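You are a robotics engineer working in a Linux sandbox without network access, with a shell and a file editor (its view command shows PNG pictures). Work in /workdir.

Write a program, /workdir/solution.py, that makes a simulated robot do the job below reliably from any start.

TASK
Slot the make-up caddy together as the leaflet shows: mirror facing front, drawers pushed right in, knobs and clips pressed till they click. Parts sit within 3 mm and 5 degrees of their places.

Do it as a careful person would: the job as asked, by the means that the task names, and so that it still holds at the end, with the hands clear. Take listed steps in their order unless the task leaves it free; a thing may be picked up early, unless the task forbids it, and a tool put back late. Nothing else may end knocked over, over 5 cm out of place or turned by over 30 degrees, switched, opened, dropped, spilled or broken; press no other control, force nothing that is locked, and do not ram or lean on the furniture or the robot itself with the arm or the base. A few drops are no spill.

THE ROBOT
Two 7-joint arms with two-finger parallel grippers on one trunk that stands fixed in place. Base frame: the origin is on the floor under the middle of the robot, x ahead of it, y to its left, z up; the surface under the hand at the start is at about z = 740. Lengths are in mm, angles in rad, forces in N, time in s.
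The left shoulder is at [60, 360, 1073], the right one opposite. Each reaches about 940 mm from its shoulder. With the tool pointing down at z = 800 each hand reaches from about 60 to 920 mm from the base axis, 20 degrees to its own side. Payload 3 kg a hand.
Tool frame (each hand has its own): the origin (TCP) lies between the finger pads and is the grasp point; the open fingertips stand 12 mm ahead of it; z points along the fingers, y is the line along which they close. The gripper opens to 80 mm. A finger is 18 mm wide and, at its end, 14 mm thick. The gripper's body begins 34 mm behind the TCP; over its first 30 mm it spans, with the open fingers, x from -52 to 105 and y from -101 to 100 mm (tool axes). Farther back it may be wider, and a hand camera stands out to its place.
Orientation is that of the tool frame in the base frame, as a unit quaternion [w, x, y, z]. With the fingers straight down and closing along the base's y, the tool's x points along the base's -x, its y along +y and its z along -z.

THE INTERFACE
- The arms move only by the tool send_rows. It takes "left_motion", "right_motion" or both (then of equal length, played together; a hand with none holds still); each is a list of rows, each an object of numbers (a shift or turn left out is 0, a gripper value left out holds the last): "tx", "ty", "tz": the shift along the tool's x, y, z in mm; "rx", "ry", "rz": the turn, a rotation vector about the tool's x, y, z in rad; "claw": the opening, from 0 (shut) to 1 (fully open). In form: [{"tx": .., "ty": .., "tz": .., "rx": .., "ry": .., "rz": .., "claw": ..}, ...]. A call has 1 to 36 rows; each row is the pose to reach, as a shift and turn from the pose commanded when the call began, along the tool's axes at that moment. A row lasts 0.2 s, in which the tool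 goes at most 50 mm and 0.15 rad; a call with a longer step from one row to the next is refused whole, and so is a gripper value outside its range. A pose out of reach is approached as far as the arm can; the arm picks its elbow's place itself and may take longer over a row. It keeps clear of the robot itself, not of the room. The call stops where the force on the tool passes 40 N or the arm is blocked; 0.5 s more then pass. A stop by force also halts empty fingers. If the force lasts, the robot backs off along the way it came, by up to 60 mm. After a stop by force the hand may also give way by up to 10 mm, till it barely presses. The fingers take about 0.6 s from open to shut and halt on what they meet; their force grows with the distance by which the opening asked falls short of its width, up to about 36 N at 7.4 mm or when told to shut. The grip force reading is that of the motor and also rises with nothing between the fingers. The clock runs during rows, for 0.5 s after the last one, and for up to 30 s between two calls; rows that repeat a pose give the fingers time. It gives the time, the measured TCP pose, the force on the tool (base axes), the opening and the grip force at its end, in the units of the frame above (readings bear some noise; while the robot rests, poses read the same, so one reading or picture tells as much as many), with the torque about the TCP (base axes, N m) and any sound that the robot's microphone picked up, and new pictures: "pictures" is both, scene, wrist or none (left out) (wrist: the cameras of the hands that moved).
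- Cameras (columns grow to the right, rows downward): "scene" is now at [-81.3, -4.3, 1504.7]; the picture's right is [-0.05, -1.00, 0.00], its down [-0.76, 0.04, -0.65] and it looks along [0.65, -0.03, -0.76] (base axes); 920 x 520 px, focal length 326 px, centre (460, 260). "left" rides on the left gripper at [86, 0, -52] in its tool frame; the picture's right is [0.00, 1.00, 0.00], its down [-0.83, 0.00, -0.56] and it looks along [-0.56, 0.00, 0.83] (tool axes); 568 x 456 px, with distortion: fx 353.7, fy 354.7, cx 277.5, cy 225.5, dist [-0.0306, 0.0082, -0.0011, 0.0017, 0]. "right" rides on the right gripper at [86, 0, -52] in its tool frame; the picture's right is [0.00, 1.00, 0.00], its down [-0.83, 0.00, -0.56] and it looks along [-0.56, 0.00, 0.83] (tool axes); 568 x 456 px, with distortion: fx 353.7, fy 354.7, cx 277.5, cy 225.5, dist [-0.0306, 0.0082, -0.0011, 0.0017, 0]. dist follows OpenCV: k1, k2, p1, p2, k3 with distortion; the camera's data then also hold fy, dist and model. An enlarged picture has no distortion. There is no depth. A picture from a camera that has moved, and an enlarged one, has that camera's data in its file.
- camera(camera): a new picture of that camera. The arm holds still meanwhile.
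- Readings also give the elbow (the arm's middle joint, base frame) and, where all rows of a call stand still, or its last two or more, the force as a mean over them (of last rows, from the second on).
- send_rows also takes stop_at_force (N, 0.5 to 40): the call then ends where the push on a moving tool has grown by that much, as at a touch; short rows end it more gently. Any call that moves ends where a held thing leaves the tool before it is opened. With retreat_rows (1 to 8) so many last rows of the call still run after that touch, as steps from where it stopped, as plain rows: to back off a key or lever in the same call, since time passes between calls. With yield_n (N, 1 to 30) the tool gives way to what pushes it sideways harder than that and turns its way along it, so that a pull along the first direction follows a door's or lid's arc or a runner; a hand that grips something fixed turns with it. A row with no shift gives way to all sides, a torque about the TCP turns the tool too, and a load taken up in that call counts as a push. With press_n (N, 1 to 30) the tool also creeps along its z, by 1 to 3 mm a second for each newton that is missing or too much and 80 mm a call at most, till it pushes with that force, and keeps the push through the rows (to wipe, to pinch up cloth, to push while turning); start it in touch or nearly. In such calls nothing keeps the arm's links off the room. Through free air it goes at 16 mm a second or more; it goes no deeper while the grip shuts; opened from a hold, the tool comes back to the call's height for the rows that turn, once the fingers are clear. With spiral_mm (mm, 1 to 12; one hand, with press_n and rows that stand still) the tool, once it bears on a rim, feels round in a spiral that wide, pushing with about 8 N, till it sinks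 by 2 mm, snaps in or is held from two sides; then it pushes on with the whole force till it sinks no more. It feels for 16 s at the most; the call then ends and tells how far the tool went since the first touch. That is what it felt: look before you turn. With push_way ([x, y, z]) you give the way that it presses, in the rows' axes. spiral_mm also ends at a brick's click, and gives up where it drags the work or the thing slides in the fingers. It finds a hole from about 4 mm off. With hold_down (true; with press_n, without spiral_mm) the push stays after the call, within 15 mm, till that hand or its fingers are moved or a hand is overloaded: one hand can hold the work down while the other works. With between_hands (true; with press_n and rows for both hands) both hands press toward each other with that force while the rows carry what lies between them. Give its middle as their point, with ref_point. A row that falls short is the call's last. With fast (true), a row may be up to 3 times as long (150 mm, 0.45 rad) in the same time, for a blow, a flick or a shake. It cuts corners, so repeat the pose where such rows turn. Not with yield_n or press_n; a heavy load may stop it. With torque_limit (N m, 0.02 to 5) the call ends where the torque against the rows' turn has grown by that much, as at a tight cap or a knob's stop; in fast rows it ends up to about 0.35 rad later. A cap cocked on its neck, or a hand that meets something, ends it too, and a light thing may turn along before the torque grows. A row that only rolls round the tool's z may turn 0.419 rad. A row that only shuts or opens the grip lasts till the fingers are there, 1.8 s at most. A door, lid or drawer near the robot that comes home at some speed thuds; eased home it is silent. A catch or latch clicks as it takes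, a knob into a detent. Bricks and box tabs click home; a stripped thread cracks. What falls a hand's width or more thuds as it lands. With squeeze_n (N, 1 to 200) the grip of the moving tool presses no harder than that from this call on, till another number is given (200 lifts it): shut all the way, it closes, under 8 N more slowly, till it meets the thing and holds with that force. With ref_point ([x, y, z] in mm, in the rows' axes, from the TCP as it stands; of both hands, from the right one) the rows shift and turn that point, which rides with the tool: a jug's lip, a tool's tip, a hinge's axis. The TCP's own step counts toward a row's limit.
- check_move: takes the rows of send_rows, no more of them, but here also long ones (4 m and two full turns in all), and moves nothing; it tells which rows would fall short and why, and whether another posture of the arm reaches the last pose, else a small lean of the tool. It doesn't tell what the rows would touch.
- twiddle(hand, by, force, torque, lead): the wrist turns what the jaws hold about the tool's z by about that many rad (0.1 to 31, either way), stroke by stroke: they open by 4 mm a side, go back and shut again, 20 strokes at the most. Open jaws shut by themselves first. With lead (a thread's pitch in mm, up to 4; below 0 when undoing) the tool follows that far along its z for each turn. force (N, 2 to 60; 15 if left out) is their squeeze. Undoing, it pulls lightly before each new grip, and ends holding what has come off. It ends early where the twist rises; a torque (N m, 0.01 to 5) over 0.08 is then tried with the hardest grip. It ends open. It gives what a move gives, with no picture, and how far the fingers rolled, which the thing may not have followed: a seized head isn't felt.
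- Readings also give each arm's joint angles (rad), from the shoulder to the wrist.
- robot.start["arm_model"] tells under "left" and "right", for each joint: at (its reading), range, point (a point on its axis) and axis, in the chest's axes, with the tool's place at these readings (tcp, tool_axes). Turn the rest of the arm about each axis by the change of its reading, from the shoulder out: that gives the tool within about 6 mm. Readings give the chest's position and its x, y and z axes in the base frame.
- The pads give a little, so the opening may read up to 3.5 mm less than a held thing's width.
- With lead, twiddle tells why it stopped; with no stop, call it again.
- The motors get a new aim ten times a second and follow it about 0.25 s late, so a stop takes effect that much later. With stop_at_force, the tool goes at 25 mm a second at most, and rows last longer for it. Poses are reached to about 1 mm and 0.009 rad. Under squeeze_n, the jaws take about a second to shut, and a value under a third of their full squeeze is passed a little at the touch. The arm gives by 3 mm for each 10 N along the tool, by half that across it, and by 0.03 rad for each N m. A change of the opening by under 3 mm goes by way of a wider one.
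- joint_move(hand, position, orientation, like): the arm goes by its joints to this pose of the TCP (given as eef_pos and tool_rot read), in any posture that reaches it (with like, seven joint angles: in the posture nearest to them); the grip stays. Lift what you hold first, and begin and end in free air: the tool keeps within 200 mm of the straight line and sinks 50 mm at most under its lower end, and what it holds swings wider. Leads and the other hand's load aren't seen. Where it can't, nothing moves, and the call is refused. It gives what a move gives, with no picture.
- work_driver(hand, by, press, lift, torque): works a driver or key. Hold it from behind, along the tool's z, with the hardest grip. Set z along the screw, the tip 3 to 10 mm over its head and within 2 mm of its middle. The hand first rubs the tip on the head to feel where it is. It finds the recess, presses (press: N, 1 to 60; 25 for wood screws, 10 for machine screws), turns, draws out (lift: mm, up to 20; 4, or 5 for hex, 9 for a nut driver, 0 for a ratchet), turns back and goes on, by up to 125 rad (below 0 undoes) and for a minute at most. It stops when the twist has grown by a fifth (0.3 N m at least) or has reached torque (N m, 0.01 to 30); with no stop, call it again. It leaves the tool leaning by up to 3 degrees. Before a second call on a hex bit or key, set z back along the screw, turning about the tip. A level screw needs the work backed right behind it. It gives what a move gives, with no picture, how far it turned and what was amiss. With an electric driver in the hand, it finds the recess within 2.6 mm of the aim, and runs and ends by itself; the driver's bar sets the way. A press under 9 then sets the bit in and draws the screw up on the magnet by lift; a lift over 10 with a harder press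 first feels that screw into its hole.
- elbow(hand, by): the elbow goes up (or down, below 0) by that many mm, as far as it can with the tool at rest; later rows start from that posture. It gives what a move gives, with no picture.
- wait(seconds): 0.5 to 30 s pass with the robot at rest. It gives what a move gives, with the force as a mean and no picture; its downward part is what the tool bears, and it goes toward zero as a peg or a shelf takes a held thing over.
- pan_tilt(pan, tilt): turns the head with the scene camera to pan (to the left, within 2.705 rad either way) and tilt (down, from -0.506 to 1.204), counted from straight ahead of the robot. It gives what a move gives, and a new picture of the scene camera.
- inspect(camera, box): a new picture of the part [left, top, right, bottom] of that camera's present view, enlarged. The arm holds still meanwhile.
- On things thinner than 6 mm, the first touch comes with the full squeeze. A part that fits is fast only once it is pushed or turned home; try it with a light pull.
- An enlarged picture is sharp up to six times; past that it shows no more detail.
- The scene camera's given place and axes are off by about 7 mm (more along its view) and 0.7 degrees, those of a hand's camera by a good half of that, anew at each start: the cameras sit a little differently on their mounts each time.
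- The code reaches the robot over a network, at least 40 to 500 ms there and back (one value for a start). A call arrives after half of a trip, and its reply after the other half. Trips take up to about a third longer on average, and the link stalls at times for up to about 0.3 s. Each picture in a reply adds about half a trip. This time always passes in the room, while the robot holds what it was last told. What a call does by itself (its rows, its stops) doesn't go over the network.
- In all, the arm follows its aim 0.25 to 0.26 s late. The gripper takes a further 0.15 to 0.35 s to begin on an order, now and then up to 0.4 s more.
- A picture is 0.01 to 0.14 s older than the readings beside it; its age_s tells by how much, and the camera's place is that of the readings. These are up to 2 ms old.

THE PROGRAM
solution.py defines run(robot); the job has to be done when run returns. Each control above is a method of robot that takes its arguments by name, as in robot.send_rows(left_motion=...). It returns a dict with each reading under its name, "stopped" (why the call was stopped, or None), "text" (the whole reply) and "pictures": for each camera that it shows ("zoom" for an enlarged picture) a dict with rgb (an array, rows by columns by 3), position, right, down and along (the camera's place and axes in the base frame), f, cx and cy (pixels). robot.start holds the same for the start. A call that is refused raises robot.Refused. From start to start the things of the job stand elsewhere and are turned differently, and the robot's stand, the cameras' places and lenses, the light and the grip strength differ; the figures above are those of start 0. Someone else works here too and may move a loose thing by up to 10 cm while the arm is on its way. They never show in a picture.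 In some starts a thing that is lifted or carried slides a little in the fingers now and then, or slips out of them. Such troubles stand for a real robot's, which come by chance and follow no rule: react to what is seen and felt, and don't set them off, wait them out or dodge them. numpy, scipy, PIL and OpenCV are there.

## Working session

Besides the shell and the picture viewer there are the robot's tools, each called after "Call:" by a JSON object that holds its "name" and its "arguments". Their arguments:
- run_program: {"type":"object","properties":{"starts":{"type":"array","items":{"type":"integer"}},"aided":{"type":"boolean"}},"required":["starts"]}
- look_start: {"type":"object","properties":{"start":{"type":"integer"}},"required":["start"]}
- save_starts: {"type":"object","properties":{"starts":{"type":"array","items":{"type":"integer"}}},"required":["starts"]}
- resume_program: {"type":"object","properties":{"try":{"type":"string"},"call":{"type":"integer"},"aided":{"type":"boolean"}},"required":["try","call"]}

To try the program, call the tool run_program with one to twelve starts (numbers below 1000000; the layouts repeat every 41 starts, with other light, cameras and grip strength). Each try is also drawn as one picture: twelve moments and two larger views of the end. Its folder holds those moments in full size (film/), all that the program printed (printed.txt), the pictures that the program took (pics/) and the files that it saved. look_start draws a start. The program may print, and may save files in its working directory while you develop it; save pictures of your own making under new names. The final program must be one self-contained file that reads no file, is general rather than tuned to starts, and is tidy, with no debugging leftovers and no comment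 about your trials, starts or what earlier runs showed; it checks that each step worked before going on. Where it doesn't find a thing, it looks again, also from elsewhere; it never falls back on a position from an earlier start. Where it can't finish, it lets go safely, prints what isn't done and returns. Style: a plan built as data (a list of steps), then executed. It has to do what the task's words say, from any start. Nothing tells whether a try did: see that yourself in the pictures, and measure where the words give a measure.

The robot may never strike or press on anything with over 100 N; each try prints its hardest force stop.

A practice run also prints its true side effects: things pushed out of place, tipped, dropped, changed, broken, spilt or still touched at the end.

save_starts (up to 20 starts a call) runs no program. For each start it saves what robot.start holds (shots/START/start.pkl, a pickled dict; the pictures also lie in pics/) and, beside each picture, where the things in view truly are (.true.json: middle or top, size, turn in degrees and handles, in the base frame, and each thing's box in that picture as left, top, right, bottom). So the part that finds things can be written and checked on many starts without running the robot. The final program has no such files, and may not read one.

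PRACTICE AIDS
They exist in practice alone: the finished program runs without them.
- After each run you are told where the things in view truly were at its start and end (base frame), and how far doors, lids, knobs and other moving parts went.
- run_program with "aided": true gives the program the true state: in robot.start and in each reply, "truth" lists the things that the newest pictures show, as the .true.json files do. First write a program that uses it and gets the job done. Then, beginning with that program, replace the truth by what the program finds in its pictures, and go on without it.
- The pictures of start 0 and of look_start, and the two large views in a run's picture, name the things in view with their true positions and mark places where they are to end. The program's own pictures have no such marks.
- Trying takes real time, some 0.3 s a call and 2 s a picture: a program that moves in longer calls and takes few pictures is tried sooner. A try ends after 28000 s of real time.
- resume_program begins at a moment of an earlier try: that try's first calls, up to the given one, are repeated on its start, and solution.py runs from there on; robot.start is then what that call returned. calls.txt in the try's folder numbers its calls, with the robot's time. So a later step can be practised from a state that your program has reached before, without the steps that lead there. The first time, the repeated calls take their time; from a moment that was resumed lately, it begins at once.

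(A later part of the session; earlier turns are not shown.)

```bash
cd /workdir; cat src/80_set.py src/90_plan.py
```

```text
# ---------------------------------------------------------------------- setting a part in

IN_HAND = np.array([2, .3, 2, .4, 2, .4])       # how a part may be off between the pads, along the tool's axes
ON_TABLE = np.array([1.5, 1.5, .4, .05, .05, .6])
IN_PLACE = np.array([.5, .5, .4, .7, .7, .3])


@dataclass
class Job:
    """How one part gets to its place. Offsets are (x, y, z and turns) from home, in the caddy's frame."""
    part: str
    hands: tuple
    home: np.ndarray
    grasps: list
    approach: list          # offsets on the way to the last one, at which the part is lined up
    entry: tuple = ()       # offsets from there on to where it is let go, if that is not home
    mates: tuple = ()       # the parts it has to meet, if not just the base
    way: tuple = (0, 0, -1)
    force: float = 8.
    pushes: tuple = ()      # how the fingertips can push it home
    backstop: tuple = ()    # how the other hand backs the back board meanwhile
    clicks: bool = False

    def pose(self, offset):
        """The part's pose in the caddy's frame at that offset."""
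        return frame(*(self.home[:3, 3] + offset[:3]), *offset[3:]) @ frame(*-self.home[:3, 3]) @ self.home

    @property
    def last(self):
        return self.entry[-1] if self.entry else (0, 0, 0)

    def path(self, caddy):
        """The part's poses on its way into the caddy."""
        return [caddy @ self.pose(offset) for offset in (*self.approach, *self.entry, self.last)]


def see_caddy(bench, views):
    """Fits the caddy to the views, and looks for it anew if it is not in them."""
    base = bench['base']
    if track(bench.riders(base), ON_TABLE, (6, 6, 1, 1, 1, 6), views, bench.scene) < .55:
        raise Trouble('the caddy is not where it was')


def sight(bench, hand, job, views):
    """Fits the held part and the caddy to the views. Returns the frame that the part has to be brought to."""
    part, base = hand.load, bench['base']
    mates = [bench[name] for name in job.mates]
    see_caddy(bench, views)
    if track([part], IN_HAND, (3, 1, 3, 1, 3, 1), views, bench.scene, hand.pose) < .45:
        raise Trouble(f'the {part.name} is not seen in the hand')
    refine([Guess([part], IN_HAND / 2, hand.pose), Guess([b for b in bench.riders(base) if b not in mates], ON_TABLE / 2)]
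           + [Guess([mate], IN_PLACE, base.pose @ frame(*bench.jobs[mate.name].home[:3, 3])) for mate in mates],
           views, bench.scene)
    offsets = []
    for mate in mates:
        nearest = mate.shape.skin[part.shape.nearness(place(inv(part.pose) @ mate.pose, mate.shape.skin), 200).argmin()]
        offsets.append(place(mate.pose, nearest) - place(base.pose @ bench.jobs[mate.name].home, nearest))
    return shifted(base.pose, np.mean(offsets, 0)) if mates else base.pose


def post_observer(bench, hand, points, poses):
    """Brings the other hand's camera to where it sees the points across this hand's line of sight, while this
    hand is at the first of the poses. It stays out of the way of all the poses."""
    joints = hand.arm.follow(np.array([[hand.pose, *poses]]), hand.joints[None])[0][0, 1:]
    stages = [hand.bodies(pose, posture) for pose, posture in zip(poses, joints)]
    middle = points.mean(0)
    own = unit((poses[0] @ hand.camera.mount)[:3, 3] - middle)

    def across(eye):
        return np.linalg.norm(np.cross(unit(eye - middle), own)) + .3 * abs(unit(eye - middle) @ poses[0][:3, 1])

    pose = bench.vantage(hand.other, points, slopes=(22, 35, 48), distances=(290, 380),
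                         avoid=sum(stages, hand.bodies()), screens=stages[0], merit=across)
    if pose is None:
        raise Trouble('there is no place to watch from')
    if gap(pose, hand.other.pose)[0] > 5:
        bench.travel(hand.other, pose)
    hand.other.spread(FULL_OPENING)


def both_views(bench, hand, part):
    """Pictures of the part and the caddy by both hands, and a close one of a small part."""
    points = padded(np.vstack([part.points, bench['base'].points]), 8)
    views = [hand.picture(points), hand.other.picture(points)]
    if part.shape.size < 50:
        views.append(hand.other.picture(padded(part.points, 45)))
    return views


def reach_for(bench, hand, part, touching, way, later):
    """Brings the shut fingers to 12 mm short of the part. Returns the pose, in its frame, at which they touch it."""
    touch = best_grasp(bench, hand, part, touching, [part.pose, later])[1]
    if not touch:
        raise Trouble(f'there is no room to push on the {part.name}')
    pose = part.pose @ touch.pose
    pose = shifted(pose, -way * ((FINGER.skin * [1, 0, 1] - [0, 0, TIP]) @ (way @ pose[:3, :3])).max())
    start = shifted(pose, -12 * way)
    bench.travel(hand, backed(start, 40))
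    hand.spread(0)
    hand.line(start, pace=10)
    return inv(part.pose) @ pose


def draw_back(hand, way):
    hand.line(shifted(hand.pose, -10 * way), pace=4)
    hand.line(backed(hand.aimed, 60))


def feed(hand, goal, way, beyond, force):
    """Takes a part along its way to the goal, aiming so far beyond it. Where it rubs, the hand goes on from
    where the part has led it."""
    for _ in range(5):
        before = hand.pose
        ran = hand.line(shifted(goal, beyond * way), pace=2, stop_at_force=force)
        missing = (goal - hand.pose)[:3, 3] @ way
        if ran or missing < 2 or (hand.pose - before)[:3, 3] @ way < 2:
            return
        goal = shifted(hand.pose, missing * way)


def press_till_click(hand, way):
    """Presses harder and harder until a click is heard, and tells whether it was."""
    for _ in range(3):
        if 'snap' in hand.heard or -hand.force @ way > 30:
            break
        hand.line(shifted(hand.aimed, 4 * way), pace=1, stop_at_force=8)
    return 'snap' in hand.heard


def enter(bench, hand, job, tool, way):
    """Takes the lined-up part in. Tells whether it got there; if not, it is drawn out again."""
    beyond = 0 if any(job.last) else job.force * (.5 if job.backstop else .3)
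    passed = [hand.aimed]
    for pose in map(tool, job.entry[:-1]):
        if not hand.line(pose, pace=2, stop_at_force=job.force):
            break
        passed.append(pose)
    else:
        feed(hand, tool(job.last), way, beyond, job.force)
    missing = (tool(job.last) - hand.pose)[:3, 3]
    arrived = np.linalg.norm(missing - way * min(missing @ way, 0)) < 3
    if job.clicks:
        arrived = 'snap' in hand.heard or arrived and press_till_click(hand, way)
    if arrived:
        hand.ease()
    else:
        hand.line(*passed[::-1], pace=4)
    return arrived


def set_in(bench, hand, job):
    """Brings the held part to where it is let go."""
    part, base, back_board = hand.load, bench['base'], bench['back board']
    target, lined_up = base.pose, job.approach[-1]

    def tool(offset):
        return target @ job.pose(offset) @ inv(part.local)

    bench.travel(hand, tool(job.approach[0]))
    watched = np.vstack([place(target @ job.pose(offset), thinned(part.shape.skin, count))
                         for offset, count in ((lined_up, 200), (job.last, 100))])
    for attempt in range(3):
        post_observer(bench, hand, watched, [tool(lined_up), tool(job.last), backed(tool(job.last), 70)])
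        if not attempt and len(job.approach) > 1:
            target = sight(bench, hand, job, both_views(bench, hand, part))
            hand.line(*map(tool, job.approach), pace=5, stop_at_force=6)
        target = sight(bench, hand, job, both_views(bench, hand, part))
        way = target[:3, :3] @ job.way
        if job.backstop:
            touch = reach_for(bench, hand.other, back_board, job.backstop, -way, back_board.pose)
            hand.other.line(shifted(back_board.pose @ touch, -3 * way), pace=1, stop_at_force=2)
        hand.trim(tool(lined_up))
        arrived = enter(bench, hand, job, tool, way)
        if job.backstop:
            draw_back(hand.other, -way)
        if arrived:
            if job.backstop:
                base.pose = shifted(base.pose, way * ((hand.pose - tool(job.last))[:3, 3] @ way))
            return
    hand.line(*map(tool, job.approach[::-1]), pace=5, stop_at_force=6)
    raise Trouble(f'the {part.name} does not go in')


def push_home(bench, hand, job):
    """Pushes a part the rest of its way with the fingertips."""
    part, caddy = bench[job.part], bench['base'].pose
    way = caddy[:3, :3] @ job.way
    home = shifted(part.pose, way * ((caddy @ job.home - part.pose)[:3, 3] @ way))
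    touch = reach_for(bench, hand, part, job.pushes, way, home)
    hand.line(shifted(home @ touch, (2 + .3 * job.force * abs(way[2])) * way), pace=2, stop_at_force=job.force)
    part.pose = home
    draw_back(hand, way)
    hand.spread(FULL_OPENING)


def misplacement(bench, part, views):
    """How far (mm, degrees) the views show a part in the caddy to be from its home."""
    job, base = bench.jobs[part.name], bench['base']
    see_caddy(bench, views)
    spread = np.r_[.5 + 2 * np.abs(job.way), .7, .7, .7]
    anchor = frame(*part.middle) @ frame(rz=heading(base.pose))
    support = track([part], spread, (5, 5, 2, 4, 4, 4), views, bench.scene, anchor)
    middle = frame(*part.shape.middle)
    return gap(job.home @ middle, part.local @ middle) if support > .5 else (np.inf, np.inf)


def check(bench, hand, job):
    """Makes sure that a part sits in its place, and pushes it there if it is short of it."""
    part = bench[job.part]
    for _ in range(3):
        distance, angle = misplacement(bench, part, both_views(bench, hand, part))
        if distance < 2.5 and angle < 4:
            print(f'{part.name}: {distance:.1f} mm and {angle:.1f} degrees from its place')
            return
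        if job.pushes and np.isfinite(distance):
            push_home(bench, hand, job)
    raise Trouble(f'the {part.name} does not sit right')


def mount(bench, job):
    """Fetches a part, sets it in and checks it. Called again, it goes on from how things stand."""
    part, base = bench[job.part], bench['base']
    if part.parent is base:
        hand = getattr(bench, job.hands[0])
        bench.look(hand, part.points)
    else:
        hand = part.parent
        if hand not in bench.hands:
            hand = make_room(bench, job)
            take(bench, hand, part, job.grasps, job.path(base.pose))
        with hand.reserved():
            set_in(bench, hand, job)
            let_go(hand, base)
            hand.spread(FULL_OPENING)
    with hand.reserved():
        if job.backstop or not hand.other.camera.faces(hand.other.pose, part.middle):
            post_observer(bench, hand, part.points, [hand.pose])
    check(bench, hand, job)


# ---------------------------------------------------------------------- the plan

LEFT, RIGHT = ('left',), ('right',)
SIDES = {'right': 1, 'left': -1}
POST_WALLS, SIDE_WALLS = ('right post wall', 'left post wall'), ('right side wall', 'left side wall')
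POST_GRASPS = grips([(20, 0, 150)], (0, 10, -10))
LEANS = (0, 3, -3)


def post_wall_job(side):
    return Job(f'{side} post wall', LEFT, frame(48.5 * SIDES[side], rz=90), POST_GRASPS,
               [(0, 0, 110), (0, 0, 12)], pushes=touches([(20, 0, 160.5)], (0,), yaw=90))


def side_wall_job(side):
    return Job(f'{side} side wall', LEFT, frame(113.5 * SIDES[side], rz=90),
               grips([(38, 0, 75), (47, 0, 75)], (30, 20)),
               [(0, 0, 110), (0, 0, 12)], pushes=touches([(40, 0, 84)], (30, 20)))


def back_board_job():
    return Job('back board', RIGHT, frame(y=47),
               grips([(x, 0, 82) for x in (0, 12, -12, 70, -70)], (0, 15, -15, 30, -30, 45, -45), turns=(0, 180), leans=LEANS),
               [(0, 0, 180), (0, 0, 93)], mates=POST_WALLS + SIDE_WALLS, force=12,
               pushes=touches([(12, 0, 84), (-12, 0, 84)], (0,)))


def pocket_front_job(side):
    out = SIDES[side]
    return Job(f'{side} pocket front', LEFT, frame(87.5 * out, -46, rz=90 - 90 * out), grips([(10.5, 0, 48)], (0,)),
               [(3 * out, 0, 110), (3 * out, 0, 55)], [(.3 * out, 0, 55), (0, 0, 4.5)],
               pushes=touches([(11, 0, 44)], (0,)))


def divider_job(side):
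    out = SIDES[side]
    return Job(f'{side} divider', LEFT, frame(87.5 * out, rz=90 - 90 * out), grips([(1.5, 0, 64)], (20,)),
               [(3 * out, 0, 175), (3 * out, 0, 73)], [(.3 * out, 0, 73), (0, 0, 0)],
               pushes=touches([(0, 0, 64)], (20,)))


def shelf_job():
    return Job('shelf', RIGHT, frame(0, -3.3, 44),
               grips([(-20.5, -34.75, z) for z in (8, 13.5)], (3,), 25.5, turns=(0, 180)), [(0, -42, 78, 0, 20)],
               [(0, -42, 24, 0, 20), (0, -42, 20), (0, -42, .7), (0, -36, .7)], POST_WALLS, (0, 1, 0), 8,
               touches([(0, -47.5, 2.5)], (-60, -50), yaw=90))


def window_board_job():
    return Job('window board', RIGHT, frame(0, -7, 89), grips([(0, -39.9, z) for z in (9, 13.5)], (0, 10, -10), 21.75),
               [(0, 0, 100, 0, 20), (0, 0, 31, 0, 20), (0, 0, 28), (0, 0, 11)], mates=POST_WALLS,
               pushes=touches([(0, -39.9, 5)], (0,)))


def drawer_job(which, floor, headroom):
    lift = headroom / 2
    return Job(f'{which} drawer', RIGHT, frame(0, -5.5, floor),
               grips([(x, -27, 33) for x in (43.25, -43.25)], (-30, -20, -38), 3.5, yaw=90),
               [(0, -125, 30), (0, -114, lift)], [(0, -42, lift)], POST_WALLS, (0, 1, 0), 8,
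               touches([(0, -50, 24)], (-50, -40, -60), yaw=90))


def knob_job(which, floor):
    level = floor + 18.5
    return Job(f'{which} knob', RIGHT, frame(0, -55.5, level, rx=90),
               KNOB_GRASPS,
               [(0, -40, 0), (0, -14, 0)], mates=(f'{which} drawer',), way=(0, 1, 0), force=20,
               backstop=touches([(0, 2.5, level)], (50, 40, 60), yaw=90), clicks=True)


def mirror_job():
    return Job('mirror', LEFT, frame(0, 20, 112), grips([(0, 0, 73)], (0, 15, -15, 30, -30, 45, -45), 6, leans=LEANS),
               [(0, 0, 70), (0, 0, 28)], mates=POST_WALLS, force=5, pushes=touches([(0, 0, 74)], (0,)))


def clip_job(side):
    return Job(f'{side} clip', RIGHT + LEFT, frame(48.5 * SIDES[side], 20, 151.8, rz=90),
               CLIP_GRASPS,
               [(0, 0, 50), (0, 0, 16)], mates=(f'{side} post wall',), force=20,
               pushes=touches([(0, -4 * SIDES[side], 12.5)], (0,), yaw=90), clicks=True)


def cup_job():
    return Job('cup', LEFT, frame(-81, 23.5), grips([(-7, 0, 100.5)], (-25, -35), 38, turns=(0, 180)),
               [(-5, 0, 180), (-3, 0, 95)], force=5)


PLAN = [
    ('find the parts', survey),
    ('right post wall', mount, post_wall_job('right')),
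    ('clear the site', clear_site, False),
    ('turn the base to the hands', turn_caddy, 'right post wall', POST_GRASPS),
    ('left post wall', mount, post_wall_job('left')),
    ('clear round the caddy', clear_site, True),
    ('right side wall', mount, side_wall_job('right')),
    ('left side wall', mount, side_wall_job('left')),
    ('back board', mount, back_board_job()),
    ('right pocket front', mount, pocket_front_job('right')),
    ('left pocket front', mount, pocket_front_job('left')),
    ('right divider', mount, divider_job('right')),
    ('left divider', mount, divider_job('left')),
    ('shelf', mount, shelf_job()),
    ('window board', mount, window_board_job()),
    ('lower drawer', mount, drawer_job('lower', 0, 1.8)),
    ('upper drawer', mount, drawer_job('upper', 49, 3)),
    ('lower knob', mount, knob_job('lower', 0)),
    ('upper knob', mount, knob_job('upper', 49)),
    ('mirror', mount, mirror_job()),
    ('right clip', mount, clip_job('right')),
    ('left clip', mount, clip_job('left')),
    ('cup', mount, cup_job()),
]
JOBS = [step[2] for step in PLAN if step[1] is mount]


def regroup(bench):
    """Gets the hands clear after a trouble, and looks where the caddy and any lost things are."""
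    for hand in bench.hands:
        hand.line(backed(hand.pose, 30), pace=5, stop_at_force=8)
    for hand in bench.hands:
        bench.park(hand)
    if not bench.things or not all(body.last_seen is not None or body.known for body in bench.things.values()):
        return
    base = bench['base']
    view = base.known and bench.look(bench.left, base.points, distances=(320,))
    if not view or track(bench.riders(base), ON_TABLE, (6, 6, 1, 1, 1, 6), [view], bench.scene) < .55:
        bench.locate([base], (base.pose if base.known else base.last_seen)[:3, 3])
    for body in bench.things.values():
        if body.local is None:
            bench.locate([body], body.last_seen[:3, 3])


def persist(bench, label, action, *arguments):
    """Carries out one step of the plan, starting it anew after a trouble. Tells whether it is done."""
    for attempt in range(4):
        try:
            if attempt:
                regroup(bench)
            action(bench, *arguments)
            return True
        except Trouble as trouble:
            print(f'{label}: {trouble}.')
    return False


def run(robot):
    bench = Bench(robot, JOBS)
    for index, step in enumerate(PLAN):
        if not persist(bench, *step):
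            print('Not done: ' + '; '.join(label for label, *_ in PLAN[index:]) + '.')
            break
    else:
        print('The caddy is assembled.')
    for hand in bench.hands:
        bench.park(hand)
```

```bash
cd /workdir; cat dev/wrap.py dev/build.py; cat dev/dry.py; cat dev/replay.py; cat dev/show.sh; ls dev
```

```text
# ===== development wrapper =====
import os, pickle, time, traceback, copy, base64, zlib, sys
np.set_printoptions(precision=2, suppress=True, linewidth=170)
class Dev:
    n = 0; calls = 0; clock = 0.; truth = {}; f = None; quiet = 0; bench = None; t0 = time.time(); keep = True
def log(*a):
    if Dev.f is None: Dev.f = open('log.txt', 'w')
    print(*a, file=Dev.f, flush=True)
def say(*a): log(*a); print(*a)
def overlay(view, bodies, scene):
    im = np.clip(view.rgb[..., ::-1] * 1.2, 0, 255).astype(np.uint8); k = 1.5
    im = cv2.resize(im, None, fx=k, fy=k, interpolation=cv2.INTER_CUBIC)
    P, D = view.edges_of(bodies, scene) if bodies else ([], [])
    if len(P):
        px, d, n = view.across(P, D); off, cl = view.nearest_edge(px, n, 1.5)
        ok = (cl > .3) & (abs(off) < 2.5 * np.hypot(.4, .15 * view.focal / d))
        for p, o in zip(px, ok): cv2.circle(im, tuple(np.int32(((p + .5) * k - .5) * 16)), 14, (0, 255, 0) if o else (0, 0, 255), -1, cv2.LINE_AA, 4)
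    return np.ascontiguousarray(im[::-1, ::-1]) if view.pose[2, 1] > 0 else im
SHAPES = {id(v): k for k, v in list(globals().items()) if isinstance(v, Shape)}
SHAPES.update({id(r[1]): f'RACKS[{i}][1]' for i, r in enumerate(RACKS)})
def pack(b): return (b.name, SHAPES.get(id(b.shape)) or ((b.shape.solids[0].centres, b.shape.solids[0].radii) if isinstance(b.shape.solids[0], Balls) else None), b.pose)
def packview(v): return dict(png=cv2.imencode('.webp', v.rgb, [cv2.IMWRITE_WEBP_QUALITY, 97])[1], f=v.focal, c=v.centre, pose=v.pose, screens=[pack(b) for b in v.screens], cast=v.cast)
_init = View.__init__
def _vinit(self, picture, pose, screens=(), cast=(0, 0)): _init(self, picture, pose, screens, cast); self.cast = cast
View.__init__ = _vinit
_fit, _find = fit, find
def fit(guesses, views, scene):
    Dev.n += 1; tag = f'f{Dev.n:03d}'
    pickle.dump(dict(views=[packview(v) for v in views], scene=[pack(b) for b in scene], guesses=[([pack(b) for b in g.bodies], g.spread, g.anchor) for g in guesses]), open(tag + '.pkl', 'wb'))
    t = time.time(); r = _fit(guesses, views, scene)
    log(f'  {tag} {time.time() - t:.1f}s', *[f'| {g.bodies[0].name} {g.step} sup {g.support:.2f} n {g.seen}' for g in guesses])
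    ims = [overlay(v, sum((g.bodies for g in guesses), []), scene) for v in views]
    cv2.imwrite(tag + '.jpg', np.hstack([cv2.resize(i, (i.shape[1] * 684 // i.shape[0], 684)) for i in ims]), [1, 88])
    return r
_track = track
def track(bodies, spread, widening, views, scene, anchor=None):
    global fit
    Dev.n += 1; tag = f'f{Dev.n:03d}'; P0 = bodies[0].pose; M0 = bodies[0].middle
    pickle.dump(dict(views=[packview(v) for v in views], scene=[pack(b) for b in scene], guesses=[([pack(b) for b in bodies], spread, anchor)]), open(tag + '.pkl', 'wb'))
    t = time.time(); logged, fit = fit, _fit
    try: r = _track(bodies, spread, widening, views, scene, anchor)
    finally: fit = logged
    A = frame(*M0) if anchor is None else anchor
    log(f'  {tag} {time.time() - t:.1f}s track {bodies[0].name} {untwist(inv(A) @ bodies[0].pose @ inv(P0) @ A)} sup {r:.2f}')
    ims = [overlay(v, bodies, scene) for v in views]
    cv2.imwrite(tag + '.jpg', np.hstack([cv2.resize(i, (i.shape[1] * 684 // i.shape[0], 684)) for i in ims]), [1, 88])
    return r
def find(group, view, others, level, inside):
    Dev.n += 1; tag = f'f{Dev.n:03d}'
    pickle.dump(dict(views=[packview(view)], scene=[pack(b) for b in others], find=(group[0].name, SHAPES[id(group[0].shape)]), level=level, racks=Dev.bench.racks), open(tag + '.pkl', 'wb'))
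    t = time.time(); q, pose = _find(group, view, others, level, inside)
    log(f'  {tag} {time.time() - t:.1f}s find {group[0].name} q {q:.2f}', None if pose is None else untwist(pose))
    b = [] if pose is None else [Body('x', group[0].shape, pose)]
    cv2.imwrite(tag + '.jpg', overlay(view, b, b + others), [1, 88])
    return q, pose
class Tap:
    def __init__(s, robot): s._r = robot; s.start = robot.start; s.Refused = robot.Refused
    def __getattr__(s, name):
        def call(**kw):
            r = getattr(s._r, name)(**kw); Dev.calls += 1
            tr = r.get('truth'); tr = tr.get('things') if isinstance(tr, dict) else tr
            if tr: Dev.truth = tr
            if 'clock' in r: Dev.clock = r['clock']
            h = kw.get('hand') or ('left' if 'left_motion' in kw else 'right' if 'right_motion' in kw else None)
            if h:
                rows = kw.get(h + '_motion') or [{}]; opt = {k: v for k, v in kw.items() if not k.endswith('_motion') and k not in ('hand', 'position', 'orientation', 'like')}
                last = np.array([rows[-1].get(k, 0) for k in ('tx', 'ty', 'tz')])
                extra = [l for l in r['text'].split('\n') if (':' not in l[:22] or 'ound' in l) and 'joints allow' not in l and l != r['stopped']] + [f'{k}={v}' for k, v in r.items() if not k.startswith(('left', 'right', 'chest', 'head')) and not k.startswith('stop') and k not in ('clock', 'text', 'pictures', 'truth')]
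                log(f'#{Dev.calls} {Dev.clock:.1f} {h[0]} {name[:5]} n{len(rows)} {last.round(1)}', rows[-1].get('claw', ''), opt or '', '->', np.array(r[h + '_eef_pos']), 'F', np.array(r[h + '_wrist_force']), 'T', np.array(r[h + '_torque']), 'w', r[h + '_grip_width'], ('STOP ' + r['stopped'].replace('the force on the tool changed by as much as was asked', 'force').split('; the commanded')[0]) if r['stopped'] else '', ' '.join(extra)[:300])
            return r
        return call
_binit = Bench.__init__
def _bench(self, robot, jobs): _binit(self, robot, jobs); Dev.bench = self
Bench.__init__ = _bench
_ls = least_squares
def least_squares(*a, **k):
    r = _ls(*a, **k); log('  ls', r.x, 'rms', np.std(r.fun[:-18]) * .4); return r
def state_of(b):
    par = lambda p: None if p is None else p.name
    return dict(things=[(n, SHAPES[id(t.shape)], t.local, par(t.parent)) for n, t in b.things.items()], racks=b.racks, calls=Dev.calls,
                cams={c.name: (c.mount, c.cast, c.focal, c.centre, c.size) for c in (b.left.camera, b.right.camera, b.head)},
                loads={h.name: h.load and h.load.name for h in (b.left, b.right)}, arms={h.name: h.arm.__dict__ for h in (b.left, b.right)})
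def restore(b, st):
    hands = {'left': b.left, 'right': b.right}
    b.things = {n: Body(n, eval(s), l) for n, s, l, p in st['things']}
    for n, s, l, p in st['things']: b[n].parent = hands.get(p) or b.things.get(p)
    set_racks(b, st['racks'])
    b.head = Camera.__new__(Camera); b.head.name, b.head.robot = 'scene', b.robot
    for c in (b.left.camera, b.right.camera, b.head): c.mount, c.cast, c.focal, c.centre, c.size = st['cams'][c.name]
    for n, h in hands.items(): h.load = b.things.get(st['loads'][n])
    Dev.calls = st['calls']
_rate = best_grasp
def best_grasp(bench, hand, part, *a):
    t = time.time(); m, g = _rate(bench, hand, part, *a); log(f'  grasp {time.time() - t:.1f}s {m:.1f}', hand.name, part.name, g and f'{g.pose[:3, 3]} z {g.pose[:3, 2]} x {g.pose[:3, 0]} turn {g.turn} lean {g.lean}'); return m, g
_mis = misplacement
def misplacement(bench, part, views):
    H = bench.jobs[part.name].home; r = _mis(bench, part, views); log('  PLACED', part.name, untwist(frame(*-H[:3, 3]) @ part.local @ inv(H) @ frame(*H[:3, 3])), np.array(r)); return r
_sight = sight
def sight(bench, hand, job, views):
    r = _sight(bench, hand, job, views); log('  sight: mates off', untwist(inv(bench['base'].pose) @ r)[:3], 'in hand', untwist(hand.load.local @ hand.grasp.pose)); return r
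SKIP_LOST = True
def snapshot_loss(bench, k):
    for body in [b for b in bench.things.values() if b.local is None]:
        say('LOST', body.name, 'step', k, 'at', untwist(body.last_seen), 'call', Dev.calls)
        for h in bench.hands: bench.park(h)
        spot = body.last_seen[:3, 3] * [1, 1, 0] + [0, 0, 750]
        pts = spot + np.array([(x, y, 0) for x in (-120, 0, 120) for y in (-120, 0, 120)])
        views = [bench.head_picture(padded(pts, 150))]
        for h in bench.hands:
            for hd in (range(-60, 1, 20), range(20, 81, 20)):
                try: v = bench.look(h, pts, 60, headings=hd, slopes=(56, 70), distances=(380,))
                except Trouble: v = None
                if v: views.append(v)
                log('  truth', [(t['name'], t.get('centre'), t.get('size'), t.get('yaw')) for t in Dev.truth if np.linalg.norm(np.subtract(t.get('centre', [0, 0, 0]), spot)) < 250])
        pickle.dump(dict(views=[packview(v) for v in views], scene=[pack(b) for b in bench.scene], lost=(body.name, SHAPES[id(body.shape)], body.last_seen), racks=bench.racks), open(f'lost{k:02d}.pkl', 'wb'))
        for i, v in enumerate(views): cv2.imwrite(f'lost{k:02d}_{i}.jpg', overlay(v, [], []))
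        body.parent, body.local = None, frame(2000, 0, 0)
        if body.name in bench.jobs and body.shape not in MOVABLE: body.parent, body.local = bench['base'], bench.jobs[body.name].home
RESUME = None; STOP = None; HOOK = None
_run = run
def run(robot):
    if RESUME:
        st = pickle.loads(zlib.decompress(base64.b64decode(RESUME))); start = dict(robot.start)
        start.update(arm_model=st['arm_model'], pictures={h: dict(position=[0, 0, 0], along=[0, 0, 1], down=[0, 1, 0], f=1, cx=0, cy=0, rgb=np.zeros((2, 2, 3))) for h in ('left', 'right')})
        if 'left_eef_pos' not in start: start.update({k: v for k, v in robot.wait(seconds=.5).items() if k != 'pictures'})
        tap = Tap(robot); tap.start = start
    else: tap = Tap(robot)
    def wrapped(k, label, action):
        def go(bench, *a):
            if RESUME and k == FIRST and not bench.things: restore(bench, st)
            if k and not os.path.exists(f'state{k:02d}.pkl'):
                pickle.dump(dict(state_of(bench), k=k, arm_model=tap.start['arm_model']), open(f'state{k:02d}.pkl', 'wb'))
            log(f'== step {k} {label} calls {Dev.calls} clock {Dev.clock:.0f} real {time.time() - Dev.t0:.0f}')
            try: return action(bench, *a)
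            except Trouble as e:
                log('TROUBLE', e)
                if isinstance(e, Dropped) and SKIP_LOST: return snapshot_loss(bench, k)
                raise
        return go
    PLAN[:] = [(s[0], wrapped(k, s[0], s[1]), *s[2:]) for k, s in enumerate(PLAN)][FIRST if RESUME else 0:STOP]
    if HOOK: PLAN.append(('hook', wrapped(STOP or 99, 'hook', HOOK)))
    try: _run(tap)
    except Exception: say(traceback.format_exc())
    log(f'end clock {Dev.clock:.0f} real {time.time() - Dev.t0:.0f} calls {Dev.calls}')
    b = Dev.bench
    for t in b.scene: log(t.name, getattr(t.parent, 'name', None), untwist(t.local))
import glob,sys,argparse,zlib,base64,pickle
a=argparse.ArgumentParser(); a.add_argument('--final',action='store_true'); a.add_argument('--resume'); a.add_argument('--stop',type=int); a.add_argument('--hook'); a.add_argument('--first',type=int); a=a.parse_args()
s=''.join(open(f).read() for f in sorted(glob.glob('/workdir/src/[0-9]*.py')))
if not a.final:
    s+=open('/workdir/dev/wrap.py').read()
    if a.resume:
        r,k=a.resume.split(':'); raw=open(glob.glob(f'/workdir/runs/{r}*/state{int(k):02d}.pkl')[0],'rb').read()
        s+=f'RESUME = {base64.b64encode(zlib.compress(raw))!r}\n'; s+=f'FIRST = {a.first or int(k)}\n'; print('resume at call',pickle.loads(raw)['calls'])
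    if a.stop: s+=f'STOP = {a.stop}\n'
    if a.hook: s+=open(f'/workdir/dev/{a.hook}').read()+'\nHOOK = hook\n'
compile(s,'solution.py','exec'); open('/workdir/solution.py','w').write(s); print(s.count('\n'),'lines')
"""kinematic dry run with perfect perception: python dev/dry.py starts..."""
import sys,os
os.environ['OMP_NUM_THREADS']=os.environ['OPENBLAS_NUM_THREADS']='1'
exec(open('/workdir/dev/lib.py').read())
import traceback,builtins
V='-v' in sys.argv
class Fake:
    class Refused(Exception): pass
    def __init__(s,start):
        s.start=start; s.state={k:v for k,v in start.items() if k not in('pictures',)}; s.n=0; s.worst={}
    def put(s,h,pose,q):
        s.state[h+'_eef_pos']=pose[:3,3]; s.state[h+'_tool_rot']=np.roll(Rotation.from_matrix(pose[:3,:3]).as_quat(),1); s.state[h+'_joint angles']=q
    def reply(s): s.n+=1; return dict(s.state,stopped=None,text='click',heard='snap')
    def joint_move(s,hand,position,orientation,like):
        s.put(hand,read_pose(position,orientation),like); return s.reply()
    def wait(s,seconds): return s.reply()
    def send_rows(s,**k):
        for h in('left','right'):
            rows=k.get(h+'_motion')
            if not rows: continue
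            H=getattr(B,h); P=H.pose@twist([[r.get(a,0)*f for a,f in zip(('tx','ty','tz','rx','ry','rz'),[1]*3+[180/np.pi]*3)] for r in rows])
            (q,),(aw,)=H.arm.follow(np.array([[H.pose,*P]]),H.joints[None]); q,aw=q[1:],aw[1:]
            if np.isinf(aw).any() or abs(np.diff(np.r_[H.joints[None],q],axis=0)).max()>1.2: note(f'{h} rows infeasible at {P[-1][:3,3]} jump {abs(np.diff(np.r_[H.joints[None],q],axis=0)).max(0)}')
            if 'tx' in rows[0]:
                c=H.clearance(P,q,H.other.bodies(),20).min()
                if c<10: note(f'{h} near other arm {c:.0f}')
                load,H.load=H.load,None
                for b in B.scene+B.surroundings:
                    if b is load or (s.label=='turn the base to the hands' and load): continue
                    c=H.clearance(P,q,[b],3).min()
                    if c<.5 and not(H.opening<1): note(f'{h} hand touches {b.name} {c:.1f}')
                H.load=load
            s.put(h,P[-1],q[-1])
            if 'claw' in rows[-1]:
                w=rows[-1]['claw']*80
                if w==0 and GR[0] and GR[0].width and sys._getframe(4).f_code.co_name=='grip': w=GR[0].width-.5
                s.state[h+'_grip_width']=w
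        return s.reply()
def note(m):
    if (R.label,m[:28]) not in NOTES: NOTES.add((R.label,m[:28])); builtins.print('   !',R.label,':',m)
GR=[None]; _bg=best_grasp
def best_grasp(bench,hand,part,*a):
    t=time.time(); m,g=_bg(bench,hand,part,*a); GR[0]=g
    if V or (g and m<-6 and sys._getframe(1).f_code.co_name=='grip'): builtins.print(f'     {hand.name} {part.name} {m:.1f} {time.time()-t:.1f}s',g and f'{g.pose[:3,3]} z {g.pose[:3,2]} x {g.pose[:3,0]} turn {g.turn} lean {g.lean}')
    if (not g or m<-6.5) and W and (sys._getframe(1).f_code.co_name=='grip' or sys._getframe(3).f_code.co_name=='make_room' or sys._getframe(1).f_code.co_name=='reach_for'): why(bench,hand,part,*a)
    return m,g
W='-w' in sys.argv
def why(bench,hand,part,grasps,later,along=()):
    out=[]
    for g in grasps:
        poses=np.array([backed(g.seat(part)@g.pose,d) for d in(70,25,0)]+[p@g.pose for p in later]+[backed(later[-1]@g.pose,30)])
        q,aw=[np.concatenate(r,1)[0] for r in zip(*map(hand.arm.follow,[poses[None,:3],poses[None,3:]]))]; bad=[]
        for b in bench.obstacles(hand,[part]):
            c=hand.clearance(poses,q,[b],5,g.opening)
            if c.min()<2.5: bad.append((round(c.min(),1),b.name,int(c.argmin())))
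        out.append((np.isinf(aw).any()*100-min([b[0] for b in bad]+[3]),f'        {g.pose[:3,3]} z {g.pose[:3,2]} x {g.pose[:3,0]} t{g.turn} l{g.lean} aw {aw.max():.1f}@{aw.argmax()} '+' '.join(f'{n}@{k}:{c:.1f}' for c,n,k in sorted(bad)[:4])))
    builtins.print('      why',part.name); [builtins.print(o[1]) for o in sorted(out)[:6]]
_fw=Bench.free_way
def fw(self,hand,goal,posture):
    r=_fw(self,hand,goal,posture); obstacles=self.obstacles(hand)+hand.other.bodies()
    if r is None and '-n' in sys.argv:
        q=np.linspace(hand.joints,posture,20); P=hand.arm.forward(q)[0]
        builtins.print('      no way',hand.name,hand.pose[:3,3],'->',goal[:3,3],goal[:3,2],hand.joints,posture,[(b.name,hand.clearance(P,q,[b],30).round().tolist()) for b in obstacles if hand.clearance(P,q,[b],30).min()<24])
    return r
Bench.free_way=fw
def fake_locate(self,bodies,spot,radius=0):
    for b in bodies:
        if b.shape is KNOB and b.pose[2,2]>-.9: z=b.pose[:3,2]; b.pose=frame(*b.pose[:2,3],740,rz=np.degrees(np.arctan2(z[1],z[0])))@frame(z=6.5,ry=88)
Bench.locate=fake_locate
_sa=set_aside
def set_aside(bench,thing,site):
    a=thing.middle; t=time.time(); r=_sa(bench,thing,site); builtins.print('     aside',R.label,':',thing.name,a,'->',thing.middle,r,f'{time.time()-t:.0f}s'); return r
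def fit(gs,views,scene):
    for g in gs: g.support=1.
    return 1.
refine=fit
track=lambda *a: 1.
Hand.picture=lambda s,p: 1
if not V: print=lambda *a: None
def fake_survey(bench,n):
    dice=np.random.default_rng(n)
    t=json.load(open(f'/workdir/shots/{n%30}/pics/000_scene.true.json')); t=t['things'] if isinstance(t,dict) else t
    get=lambda name:[x for x in t if x['name']==name]
    for h in(bench.left,bench.right): h.line(raised(h.pose,max(1070-h.pose[2,3],1))); bench.park(h)
    for name,shape,_,parts in RACKS:
        bench.things[name]=Body(name,shape); bench.things.update({p:Body(p,f,pose,bench[name]) for p,f,pose in parts})
    set_racks(bench,frame(*get('long back board')[0]['centre'][:2],740))
    bench.things.update({name:Body(name,shape) for name,shape in {**LARGE_THINGS,**SMALL_THINGS}.items()})
    at=lambda x,z,d=0: frame(*x['centre'][:2],z,rz=x['yaw']+d)
    bench['base'].pose=at(get('caddy base')[0],752,0)
    if n>=30: bench['base'].pose=bench['base'].pose@frame(rz=180)
    for nm,x in zip(('lower drawer','upper drawer'),get('small drawer')): bench[nm].pose=at(x,740)
    bench['cup'].pose=at(get('brush cup')[0],740); bench['shelf'].pose=at(get('drawer shelf')[0],756); bench['window board'].pose=at(get('window board')[0],756)
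    bench['upper knob'].pose=bench.racks@frame(-45.5,-25,22); bench['lower knob'].pose=bench.racks@frame(-45.5,25,22)
    todo=[('left clip',frame()),('right clip',frame())]+[[],[('lower knob',frame(z=6.5,ry=88))],[('lower knob',frame(z=16,rx=180))]][n%3]
    for nm,rest in todo:
        bench[nm].local=None
        while 1:
            p=bench.racks@frame(dice.uniform(-200,-75),dice.uniform(-160,150),rz=dice.uniform(0,360))@rest
            if room_for(bench[nm].shape.skin,p[None],bench.scene,20)[0]>GAP: break
        bench[nm].pose=p
GAP=12
for st in PLAN:
    if st[1] is mount: st[2].force=.01
_mis=misplacement; FIRST=set()
def misplacement(bench,part,views):
    if (part.name,R) not in FIRST and '-p' in sys.argv and [st for st in PLAN if st[0]==part.name][0][2].pushes and 'drawer' not in part.name: FIRST.add((part.name,R)); part.local=raised(bench.jobs[part.name].home,3)
    return _mis(bench,part,views)
def begin(n):
    global R,B,NOTES
    R=Fake(load(f'/workdir/shots/{n%30}/start.pkl')); R.label='survey'; NOTES=set(); B=Bench(R,JOBS); fake_survey(B,n)
for n in [int(a) for a in sys.argv[1:] if a[0]!='-']:
    t0=time.time(); begin(n)
    builtins.print('== start',n)
    for label,action,*args in PLAN[1:]:
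        R.label=label
        if V: builtins.print('  ',label,f'{time.time()-t0:.0f}s')
        try: action(B,*args)
        except Trouble as e:
            builtins.print('   TROUBLE',label,':',e)
            for h in(B.left,B.right): h.load=None; h.busy=False; R.put(h.name,B.parking(h),h.arm.solve(B.parking(h))[0][0]); h.read(R.state); h.aimed=h.pose
            if action is mount: B[args[0].part].parent=B['base']; B[args[0].part].local=args[0].home
    builtins.print('   site',untwist(B['base'].pose)[[0,1,5]],'calls',R.n,f'{time.time()-t0:.0f}s',flush=True)
"""dry run from a saved state: python dev/replay.py RUN STEP [N]"""
import sys
RUN,K=sys.argv[1],int(sys.argv[2]); N=int(sys.argv[3]) if len(sys.argv)>3 and sys.argv[3][0]!='-' else 1
sys.argv=[a for a in sys.argv if a[0]=='-']; sys.argv.insert(0,'x')
exec(open('/workdir/dev/dry.py').read())
st=load(glob.glob(f'/workdir/runs/{RUN}*/state{K:02d}.pkl')[0]); n=int(glob.glob(f'/workdir/runs/{RUN}*')[0].split('start')[1])
begin(n%41%30)
B.things={nm:Body(nm,eval(s),l) for nm,s,l,p in st['things']}
for nm,s,l,p in st['things']: B[nm].parent=B.things.get(p)
set_racks(B,st['racks'])
_j=Hand.jump
def jump(h,pose,q):
    P=h.arm.forward(np.linspace(h.joints,q,20))[0][:,:3,3]
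    builtins.print('      jump',h.name,h.pose[:3,3],h.joints,'->',pose[:3,3],pose[:3,2],q,'low',P[:,2].min().round()); _j(h,pose,q)
Hand.jump=jump
for label,action,*args in PLAN[K:K+N]:
    R.label=label; builtins.print(label); action(B,*args)
#!/bin/bash
# show.sh RUN FROM [TO]
sed -n "/== step $2 /,/== step ${3:-99} \|^end clock/p" /workdir/runs/$1*/log.txt | grep -v "send_ n1 .*w [2-8][0-9]\.\|joint n1.*w [0-9.]* *$" | sed "s/ T \[[^]]*\]//; s/{'stop_at_force': \([0-9.]*\)}/<\1>/; s/  */ /g; s/send_ //" | cut -c1-${W:-170}
base.py
build.py
cal1.py
cal2.py
col.py
crop.py
dry.py
ex1.py
ex2.py
ex3.py
ex4.py
ex5.py
ex6.py
ex7.py
h_err.py
h_ik.py
lev.py
lib.py
meas.py
mont.py
replay.py
show.sh
sub.py
t1.py
t10.py
t11.py
t12.py
t2.py
t3.py
t4.py
t5.py
t6.py
t7.py
t8.py
t9.py
wrap.py
```

```bash
cd /workdir; cat dev/lib.py dev/lev.py dev/sub.py dev/crop.py dev/mont.py; ls runs | tail -30; ls runs/022_start1 | head -30; ls runs/022_start1/pics | tail -5; du -sh runs; df -h . | tail -1
```

```text
import glob,sys,pickle,time,json
import numpy as np,cv2
sys.path.insert(0,'/workdir/dev')
from mont import mont
for _f in sorted(glob.glob('/workdir/src/[0-9]*.py')):
    exec(compile(open(_f).read(),_f,'exec'))
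def load(f): return pickle.load(open(f,'rb'))
def overlay(view,bodies,scene,scale=2,flip=True,gain=1.2):
    im=cv2.resize(np.clip(view.rgb[...,::-1]*gain,0,255).astype(np.uint8),None,fx=scale,fy=scale,interpolation=cv2.INTER_CUBIC)
    P,D=view.edges_of(bodies,scene)
    if len(P):
        px,d,n=view.across(P,D); off,cl=view.nearest_edge(px,n,1.5)
        ok=(cl>.3)&(abs(off)<2*np.hypot(.4,.15*view.focal/d))
        for p,o in zip(px,ok):
            cv2.circle(im,tuple(np.int32(((p+.5)*scale-.5)*16)),int(8*scale),(0,255,0) if o else (0,0,255),-1,cv2.LINE_AA,4)
    return np.ascontiguousarray(im[::-1,::-1]) if flip and view.pose[2,1]>0 else im
def oldview(f,h,cal=True):
    import meas
    d=load('/workdir/runs/'+f+'.pkl'); p=meas.L0(f,h) if cal else d['pic']
    T=aim(p['position'],p['along'],p['down']); v=View(p,T); v.state=d['state']; v.extra=d['extra']; return v
def toolpose(st,h):
    T=np.eye(4); q=st[h+'_tool_rot']; T[:3,:3]=Rotation.from_quat([*q[1:],q[0]]).as_matrix(); T[:3,3]=st[h+'_eef_pos']; return T
np.set_printoptions(precision=2,suppress=True,linewidth=170)
def rectify(view,T,ur,vr,s=5,w=0,outline=None,gain=1.3,grid=10):
    """T: frame whose x,y span the plane"""
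    u=np.arange(ur[0],ur[1],1/s); v=np.arange(vr[1],vr[0],-1/s)
    U,V=np.meshgrid(u,v); px=view.project(place(T,np.stack([U,V,U*0+w],-1)))[0].astype('f')
    im=np.clip(cv2.remap(np.ascontiguousarray(view.rgb[...,::-1]),px,None,cv2.INTER_CUBIC)*gain,0,255).astype(np.uint8)
    ov=im.copy()
    if grid:
        for a in np.arange(np.ceil(ur[0]/grid)*grid,ur[1],grid):
            c=int(round((a-ur[0])*s)); cv2.line(ov,(c,0),(c,im.shape[0]),(255,255,0),1); cv2.putText(im,f'{a:g}',(c+1,10),0,0.35,(0,255,255),1)
        for a in np.arange(np.ceil(vr[0]/grid)*grid,vr[1],grid):
            c=int(round((vr[1]-a)*s)); cv2.line(ov,(0,c),(im.shape[1],c),(255,255,0),1); cv2.putText(im,f'{a:g}',(0,c-1),0,0.35,(0,255,255),1)
        im=cv2.addWeighted(im,.85,ov,.15,0)
    for loop in outline or []:
        p=np.c_[(loop[:,0]-ur[0])*s,(vr[1]-loop[:,1])*s]
        cv2.polylines(im,[np.int32(p*16)],True,(0,255,0),1,cv2.LINE_AA,4)
    return im
exec(open('/workdir/dev/lib.py').read())
def unpack(t):
    n,s,p=t
    if s is None: return None
    return Body(n, eval(s) if isinstance(s,str) else Shape(None,[Balls(*s)],step=0), p)
def unview(d):
    return View(dict(rgb=cv2.imdecode(d['png'],1),f=d['f'],cx=d['c'][0],cy=d['c'][1]),d['pose'],[b for b in map(unpack,d['screens']) if b],d['cast'])
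def loadfit(f):
    d=load(f); return [unview(v) for v in d['views']],{b.name:b for b in map(unpack,d['scene'])},d
if __name__=='__main__':
  import collections
  res=collections.defaultdict(list)
  for f in sorted(glob.glob('runs/017_start*/f0[4-9]?.pkl')):
    d=load(f)
    if 'guesses' not in d or len(d['views'])<2 or len(d['guesses'])<2: continue
    views,sc,d=loadfit(f); base=sc['base']
    grp=[sc[b[0]] for b in d['guesses'][1][0]]
    for v in views:
        g=Guess([base],(.7,.7,.7,.05,.05,.2)); P0=base.pose
        refine([g],[v],list(sc.values())); B=base.pose; M=B@inv(P0); base.pose=P0
        if g.seen<120: continue
        for b in grp:
            if 'post' not in b.name: continue
            L=inv(P0)@b.pose; L2=L.copy(); L2[2,3]=0
            w=Body('w',b.shape,B@L2)
            pts,dirs=v.edges_of([w],[x for x in sc.values() if x is not b]+[w])
            if not len(pts): continue
            px,dep,n=v.across(pts,dirs); off,cl=v.nearest_edge(px,n,4)
            gz=((v.project(pts+[0,0,1])[0]-px)*n).sum(1)
            loc=place(inv(w.pose),pts)
            ok=(abs(dirs[:,2])<.05)&(cl>.5)&(abs(gz)>.6*v.focal/dep)
            for z,o in zip(loc[ok,2],(off/gz)[ok]): res[round(z,1)].append(o)
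  for z in sorted(res): print(z,len(res[z]),np.percentile(res[z],[25,50,75]))
def sub(f,a,b,n=1):
    s=open(f).read(); assert s.count(a)>=1,(f,a); s=s.replace(a,b) if n==0 else s.replace(a,b,n); open(f,'w').write(s)
import sys,cv2
f,x0,y0,x1,y1=sys.argv[1],*map(int,sys.argv[2:6]); im=cv2.imread(f)[y0:y1,x0:x1]; k=900/max(im.shape[:2]); cv2.imwrite('/workdir/pics/crop.png',cv2.resize(im,None,fx=k,fy=k,interpolation=cv2.INTER_CUBIC))
import sys,cv2,numpy as np
def mont(files,out,cols=3,flip=False,scale=1.0,gain=1.0):
    ims=[]
    for f in files:
        im=cv2.imread(f) if isinstance(f,str) else f
        if flip: im=np.ascontiguousarray(im[::-1,::-1])
        if gain!=1: im=np.clip(im*gain,0,255).astype(np.uint8)
        if scale!=1: im=cv2.resize(im,None,fx=scale,fy=scale,interpolation=cv2.INTER_AREA if scale<1 else cv2.INTER_CUBIC)
        if isinstance(f,str): cv2.putText(im,f.split('/')[-1][:-4],(3,14),cv2.FONT_HERSHEY_SIMPLEX,0.5,(0,255,255),1)
        ims.append(im)
    h=max(i.shape[0] for i in ims); w=max(i.shape[1] for i in ims)
    rows=(len(ims)+cols-1)//cols
    M=np.zeros((rows*h,cols*w,3),np.uint8)
    for k,im in enumerate(ims):
        M[k//cols*h:k//cols*h+im.shape[0],k%cols*w:k%cols*w+im.shape[1]]=im
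    cv2.imwrite(out,M)
if __name__=='__main__':
    import argparse
    a=argparse.ArgumentParser(); a.add_argument('out'); a.add_argument('files',nargs='+'); a.add_argument('-c',type=int,default=3); a.add_argument('-f',action='store_true'); a.add_argument('-s',type=float,default=1); a.add_argument('-g',type=float,default=1)
    a=a.parse_args(); mont(a.files,a.out,a.c,a.f,a.s,a.g)
007_start7
007_start9
008_start0
009_start0
010_start0
011_start0
012_start0
013_start0
014_start0
015_start0
016_start0
017_start0
017_start2
017_start3
018_start0
019_start0
020_start0
021_start0
022_start1
022_start10
022_start11
022_start12
022_start13
022_start3
022_start4
022_start5
022_start6
022_start7
022_start8
022_start9
calls.txt
f001.jpg
f001.pkl
f002.jpg
f002.pkl
f003.jpg
f003.pkl
f004.jpg
f004.pkl
f005.jpg
f005.pkl
f006.jpg
f006.pkl
f007.jpg
f007.pkl
f008.jpg
f008.pkl
f009.jpg
f009.pkl
f010.jpg
f010.pkl
f011.jpg
f011.pkl
f012.jpg
f012.pkl
f013.jpg
f013.pkl
f014.jpg
f014.pkl
f015.jpg
728_zoom.png
730_zoom.json
730_zoom.png
731_zoom.json
731_zoom.png
1.6G	runs
/dev/vda        252G  3.1G   79G   4% /
```

```bash
cd /workdir; for r in runs/022_start*; do echo $r; grep -h "in hand" $r/log.txt | sed 's/.*in hand//' | awk '{gsub(/[\[\]]/," "); m=0; for(i=1;i<=6;i++){a=$i<0?-$i:$i; if(a>m)m=a}; if(m>3.5) print "   ",$0}'; done
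```

```text
runs/022_start1
       0.78  0.29 -0.73 -0.27  6.66  0.21 
       0.62  0.28 -0.53 -0.37  4.86  0.11 
runs/022_start10
runs/022_start11
runs/022_start12
runs/022_start13
runs/022_start3
       6.31  0.39 -4.71 -0.12  6.66 -0.11 
       6.17  0.37 -4.33 -0.11  3.39 -0.08 
       6.81  0.35 -4.24 -0.08  7.82  0.01 
       6.51  0.36 -4.06 -0.09 11.16 -0.01 
       6.83  0.54 -3.42 -0.13  9.9  -0.02 
       7.3   0.55 -8.77 -0.16  9.88 -0.12 
       9.43  0.41 -9.06 -0.15  9.81 -0.13 
       8.54  0.29 -6.67 -0.14  8.61 -0.15 
       8.88  0.21 -7.3  -0.25 10.05 -0.51 
       3.53  0.19 -3.14 -0.21  4.44 -0.44 
       3.39  0.11 -1.9  -0.18  3.75 -0.43 
       9.05  0.2  -6.61 -0.19 -0.81 -0.43 
       9.27  0.29 -6.62 -0.19 -1.37 -0.43 
       9.79  0.18 -5.98 -0.15 -4.21 -0.34 
       9.57  0.13 -6.68 -0.14 -2.4  -0.31 
      10.22  0.   -5.59 -0.13 -6.49 -0.44 
runs/022_start4
runs/022_start5
      -0.88  0.04  0.34 -0.02  3.54  0.01 
      -1.42 -0.01  0.76 -0.03  3.77  0.02 
      -3.56 -0.11  3.77  0.08  0.31 -0.03 
      -3.46 -0.17  3.85  0.13  2.16 -0.05 
      -12.05  -0.19  -1.25   0.07  -3.35   0.01 
      -11.66  -0.09  -1.21  -0.06  -3.8    0.05 
      -5.61  0.01  5.59 -0.06 -0.87  0.   
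      -11.9    0.08  -3.42  -0.17 -10.36   0.02 
      -12.12   0.26  -3.45  -0.33  -9.65   0.03 
runs/022_start6
       0.14 -0.    4.13  0.02  5.16  0.09 
       1.87  0.6  -1.48  0.11 -4.04  0.04 
       1.28  0.71 -0.99  0.15 -3.72  0.05 
       1.85  0.54 -1.7   0.57 -4.46  0.27 
       1.18  0.65 -1.03  0.55 -3.61  0.28 
       1.1   0.75 -1.36  0.79 -4.98  0.37 
       0.08 -0.23 -1.37 -0.24  4.29 -0.12 
runs/022_start7
      -3.19 -0.35 -2.05 -0.32  3.63  0.32 
      -3.02 -0.35 -2.06 -0.41  4.62  0.41 
      -3.05 -0.46 -3.6  -0.47  1.71  0.45 
      -4.5  -0.47 -5.06 -0.49  2.81  0.48 
      -4.93 -0.54 -4.63 -0.45  2.97  0.47 
      -4.18 -0.4  -4.28 -0.32  5.18  0.35 
      -4.89 -0.32 -4.34 -0.19  4.73  0.25 
      -4.8  -0.25 -4.45 -0.11  3.31  0.16 
      -4.45 -0.33 -4.78  0.08  3.22  0.04 
      -3.53 -0.34 -5.25  0.03  3.59  0.08 
      -6.79 -0.32 -6.25 -0.01  6.35  0.11 
runs/022_start8
      -2.36 -0.37 -0.84 -0.49  4.27  0.43 
runs/022_start9
      -6.04 -0.05 -6.27 -0.53  3.36  0.45 
      -5.38  0.01 -6.73 -0.57  2.79  0.47 
      -5.37  0.15 -7.13 -0.53  1.76  0.4  
      -4.63  0.13 -7.08 -0.44  2.33  0.34 
      -5.59  0.   -6.69 -0.48  2.75  0.39 
      -4.95 -0.05 -6.96 -0.45  2.06  0.37 
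      -4.82 -0.04 -7.27 -0.49  0.76  0.39 
      -4.54  0.04 -7.21 -0.31  1.12  0.24 
      -5.08  0.06 -6.88 -0.22  2.19  0.17 
      -5.36  0.05 -6.97 -0.18  2.49  0.14 
      -5.34  0.18 -7.04 -0.22  0.88  0.14 
      -4.44  0.22 -7.49 -0.16  0.7   0.08 
      -4.68  0.23 -7.14 -0.13  2.29  0.06 
      -5.    0.24 -7.08 -0.13  3.01  0.04 
```

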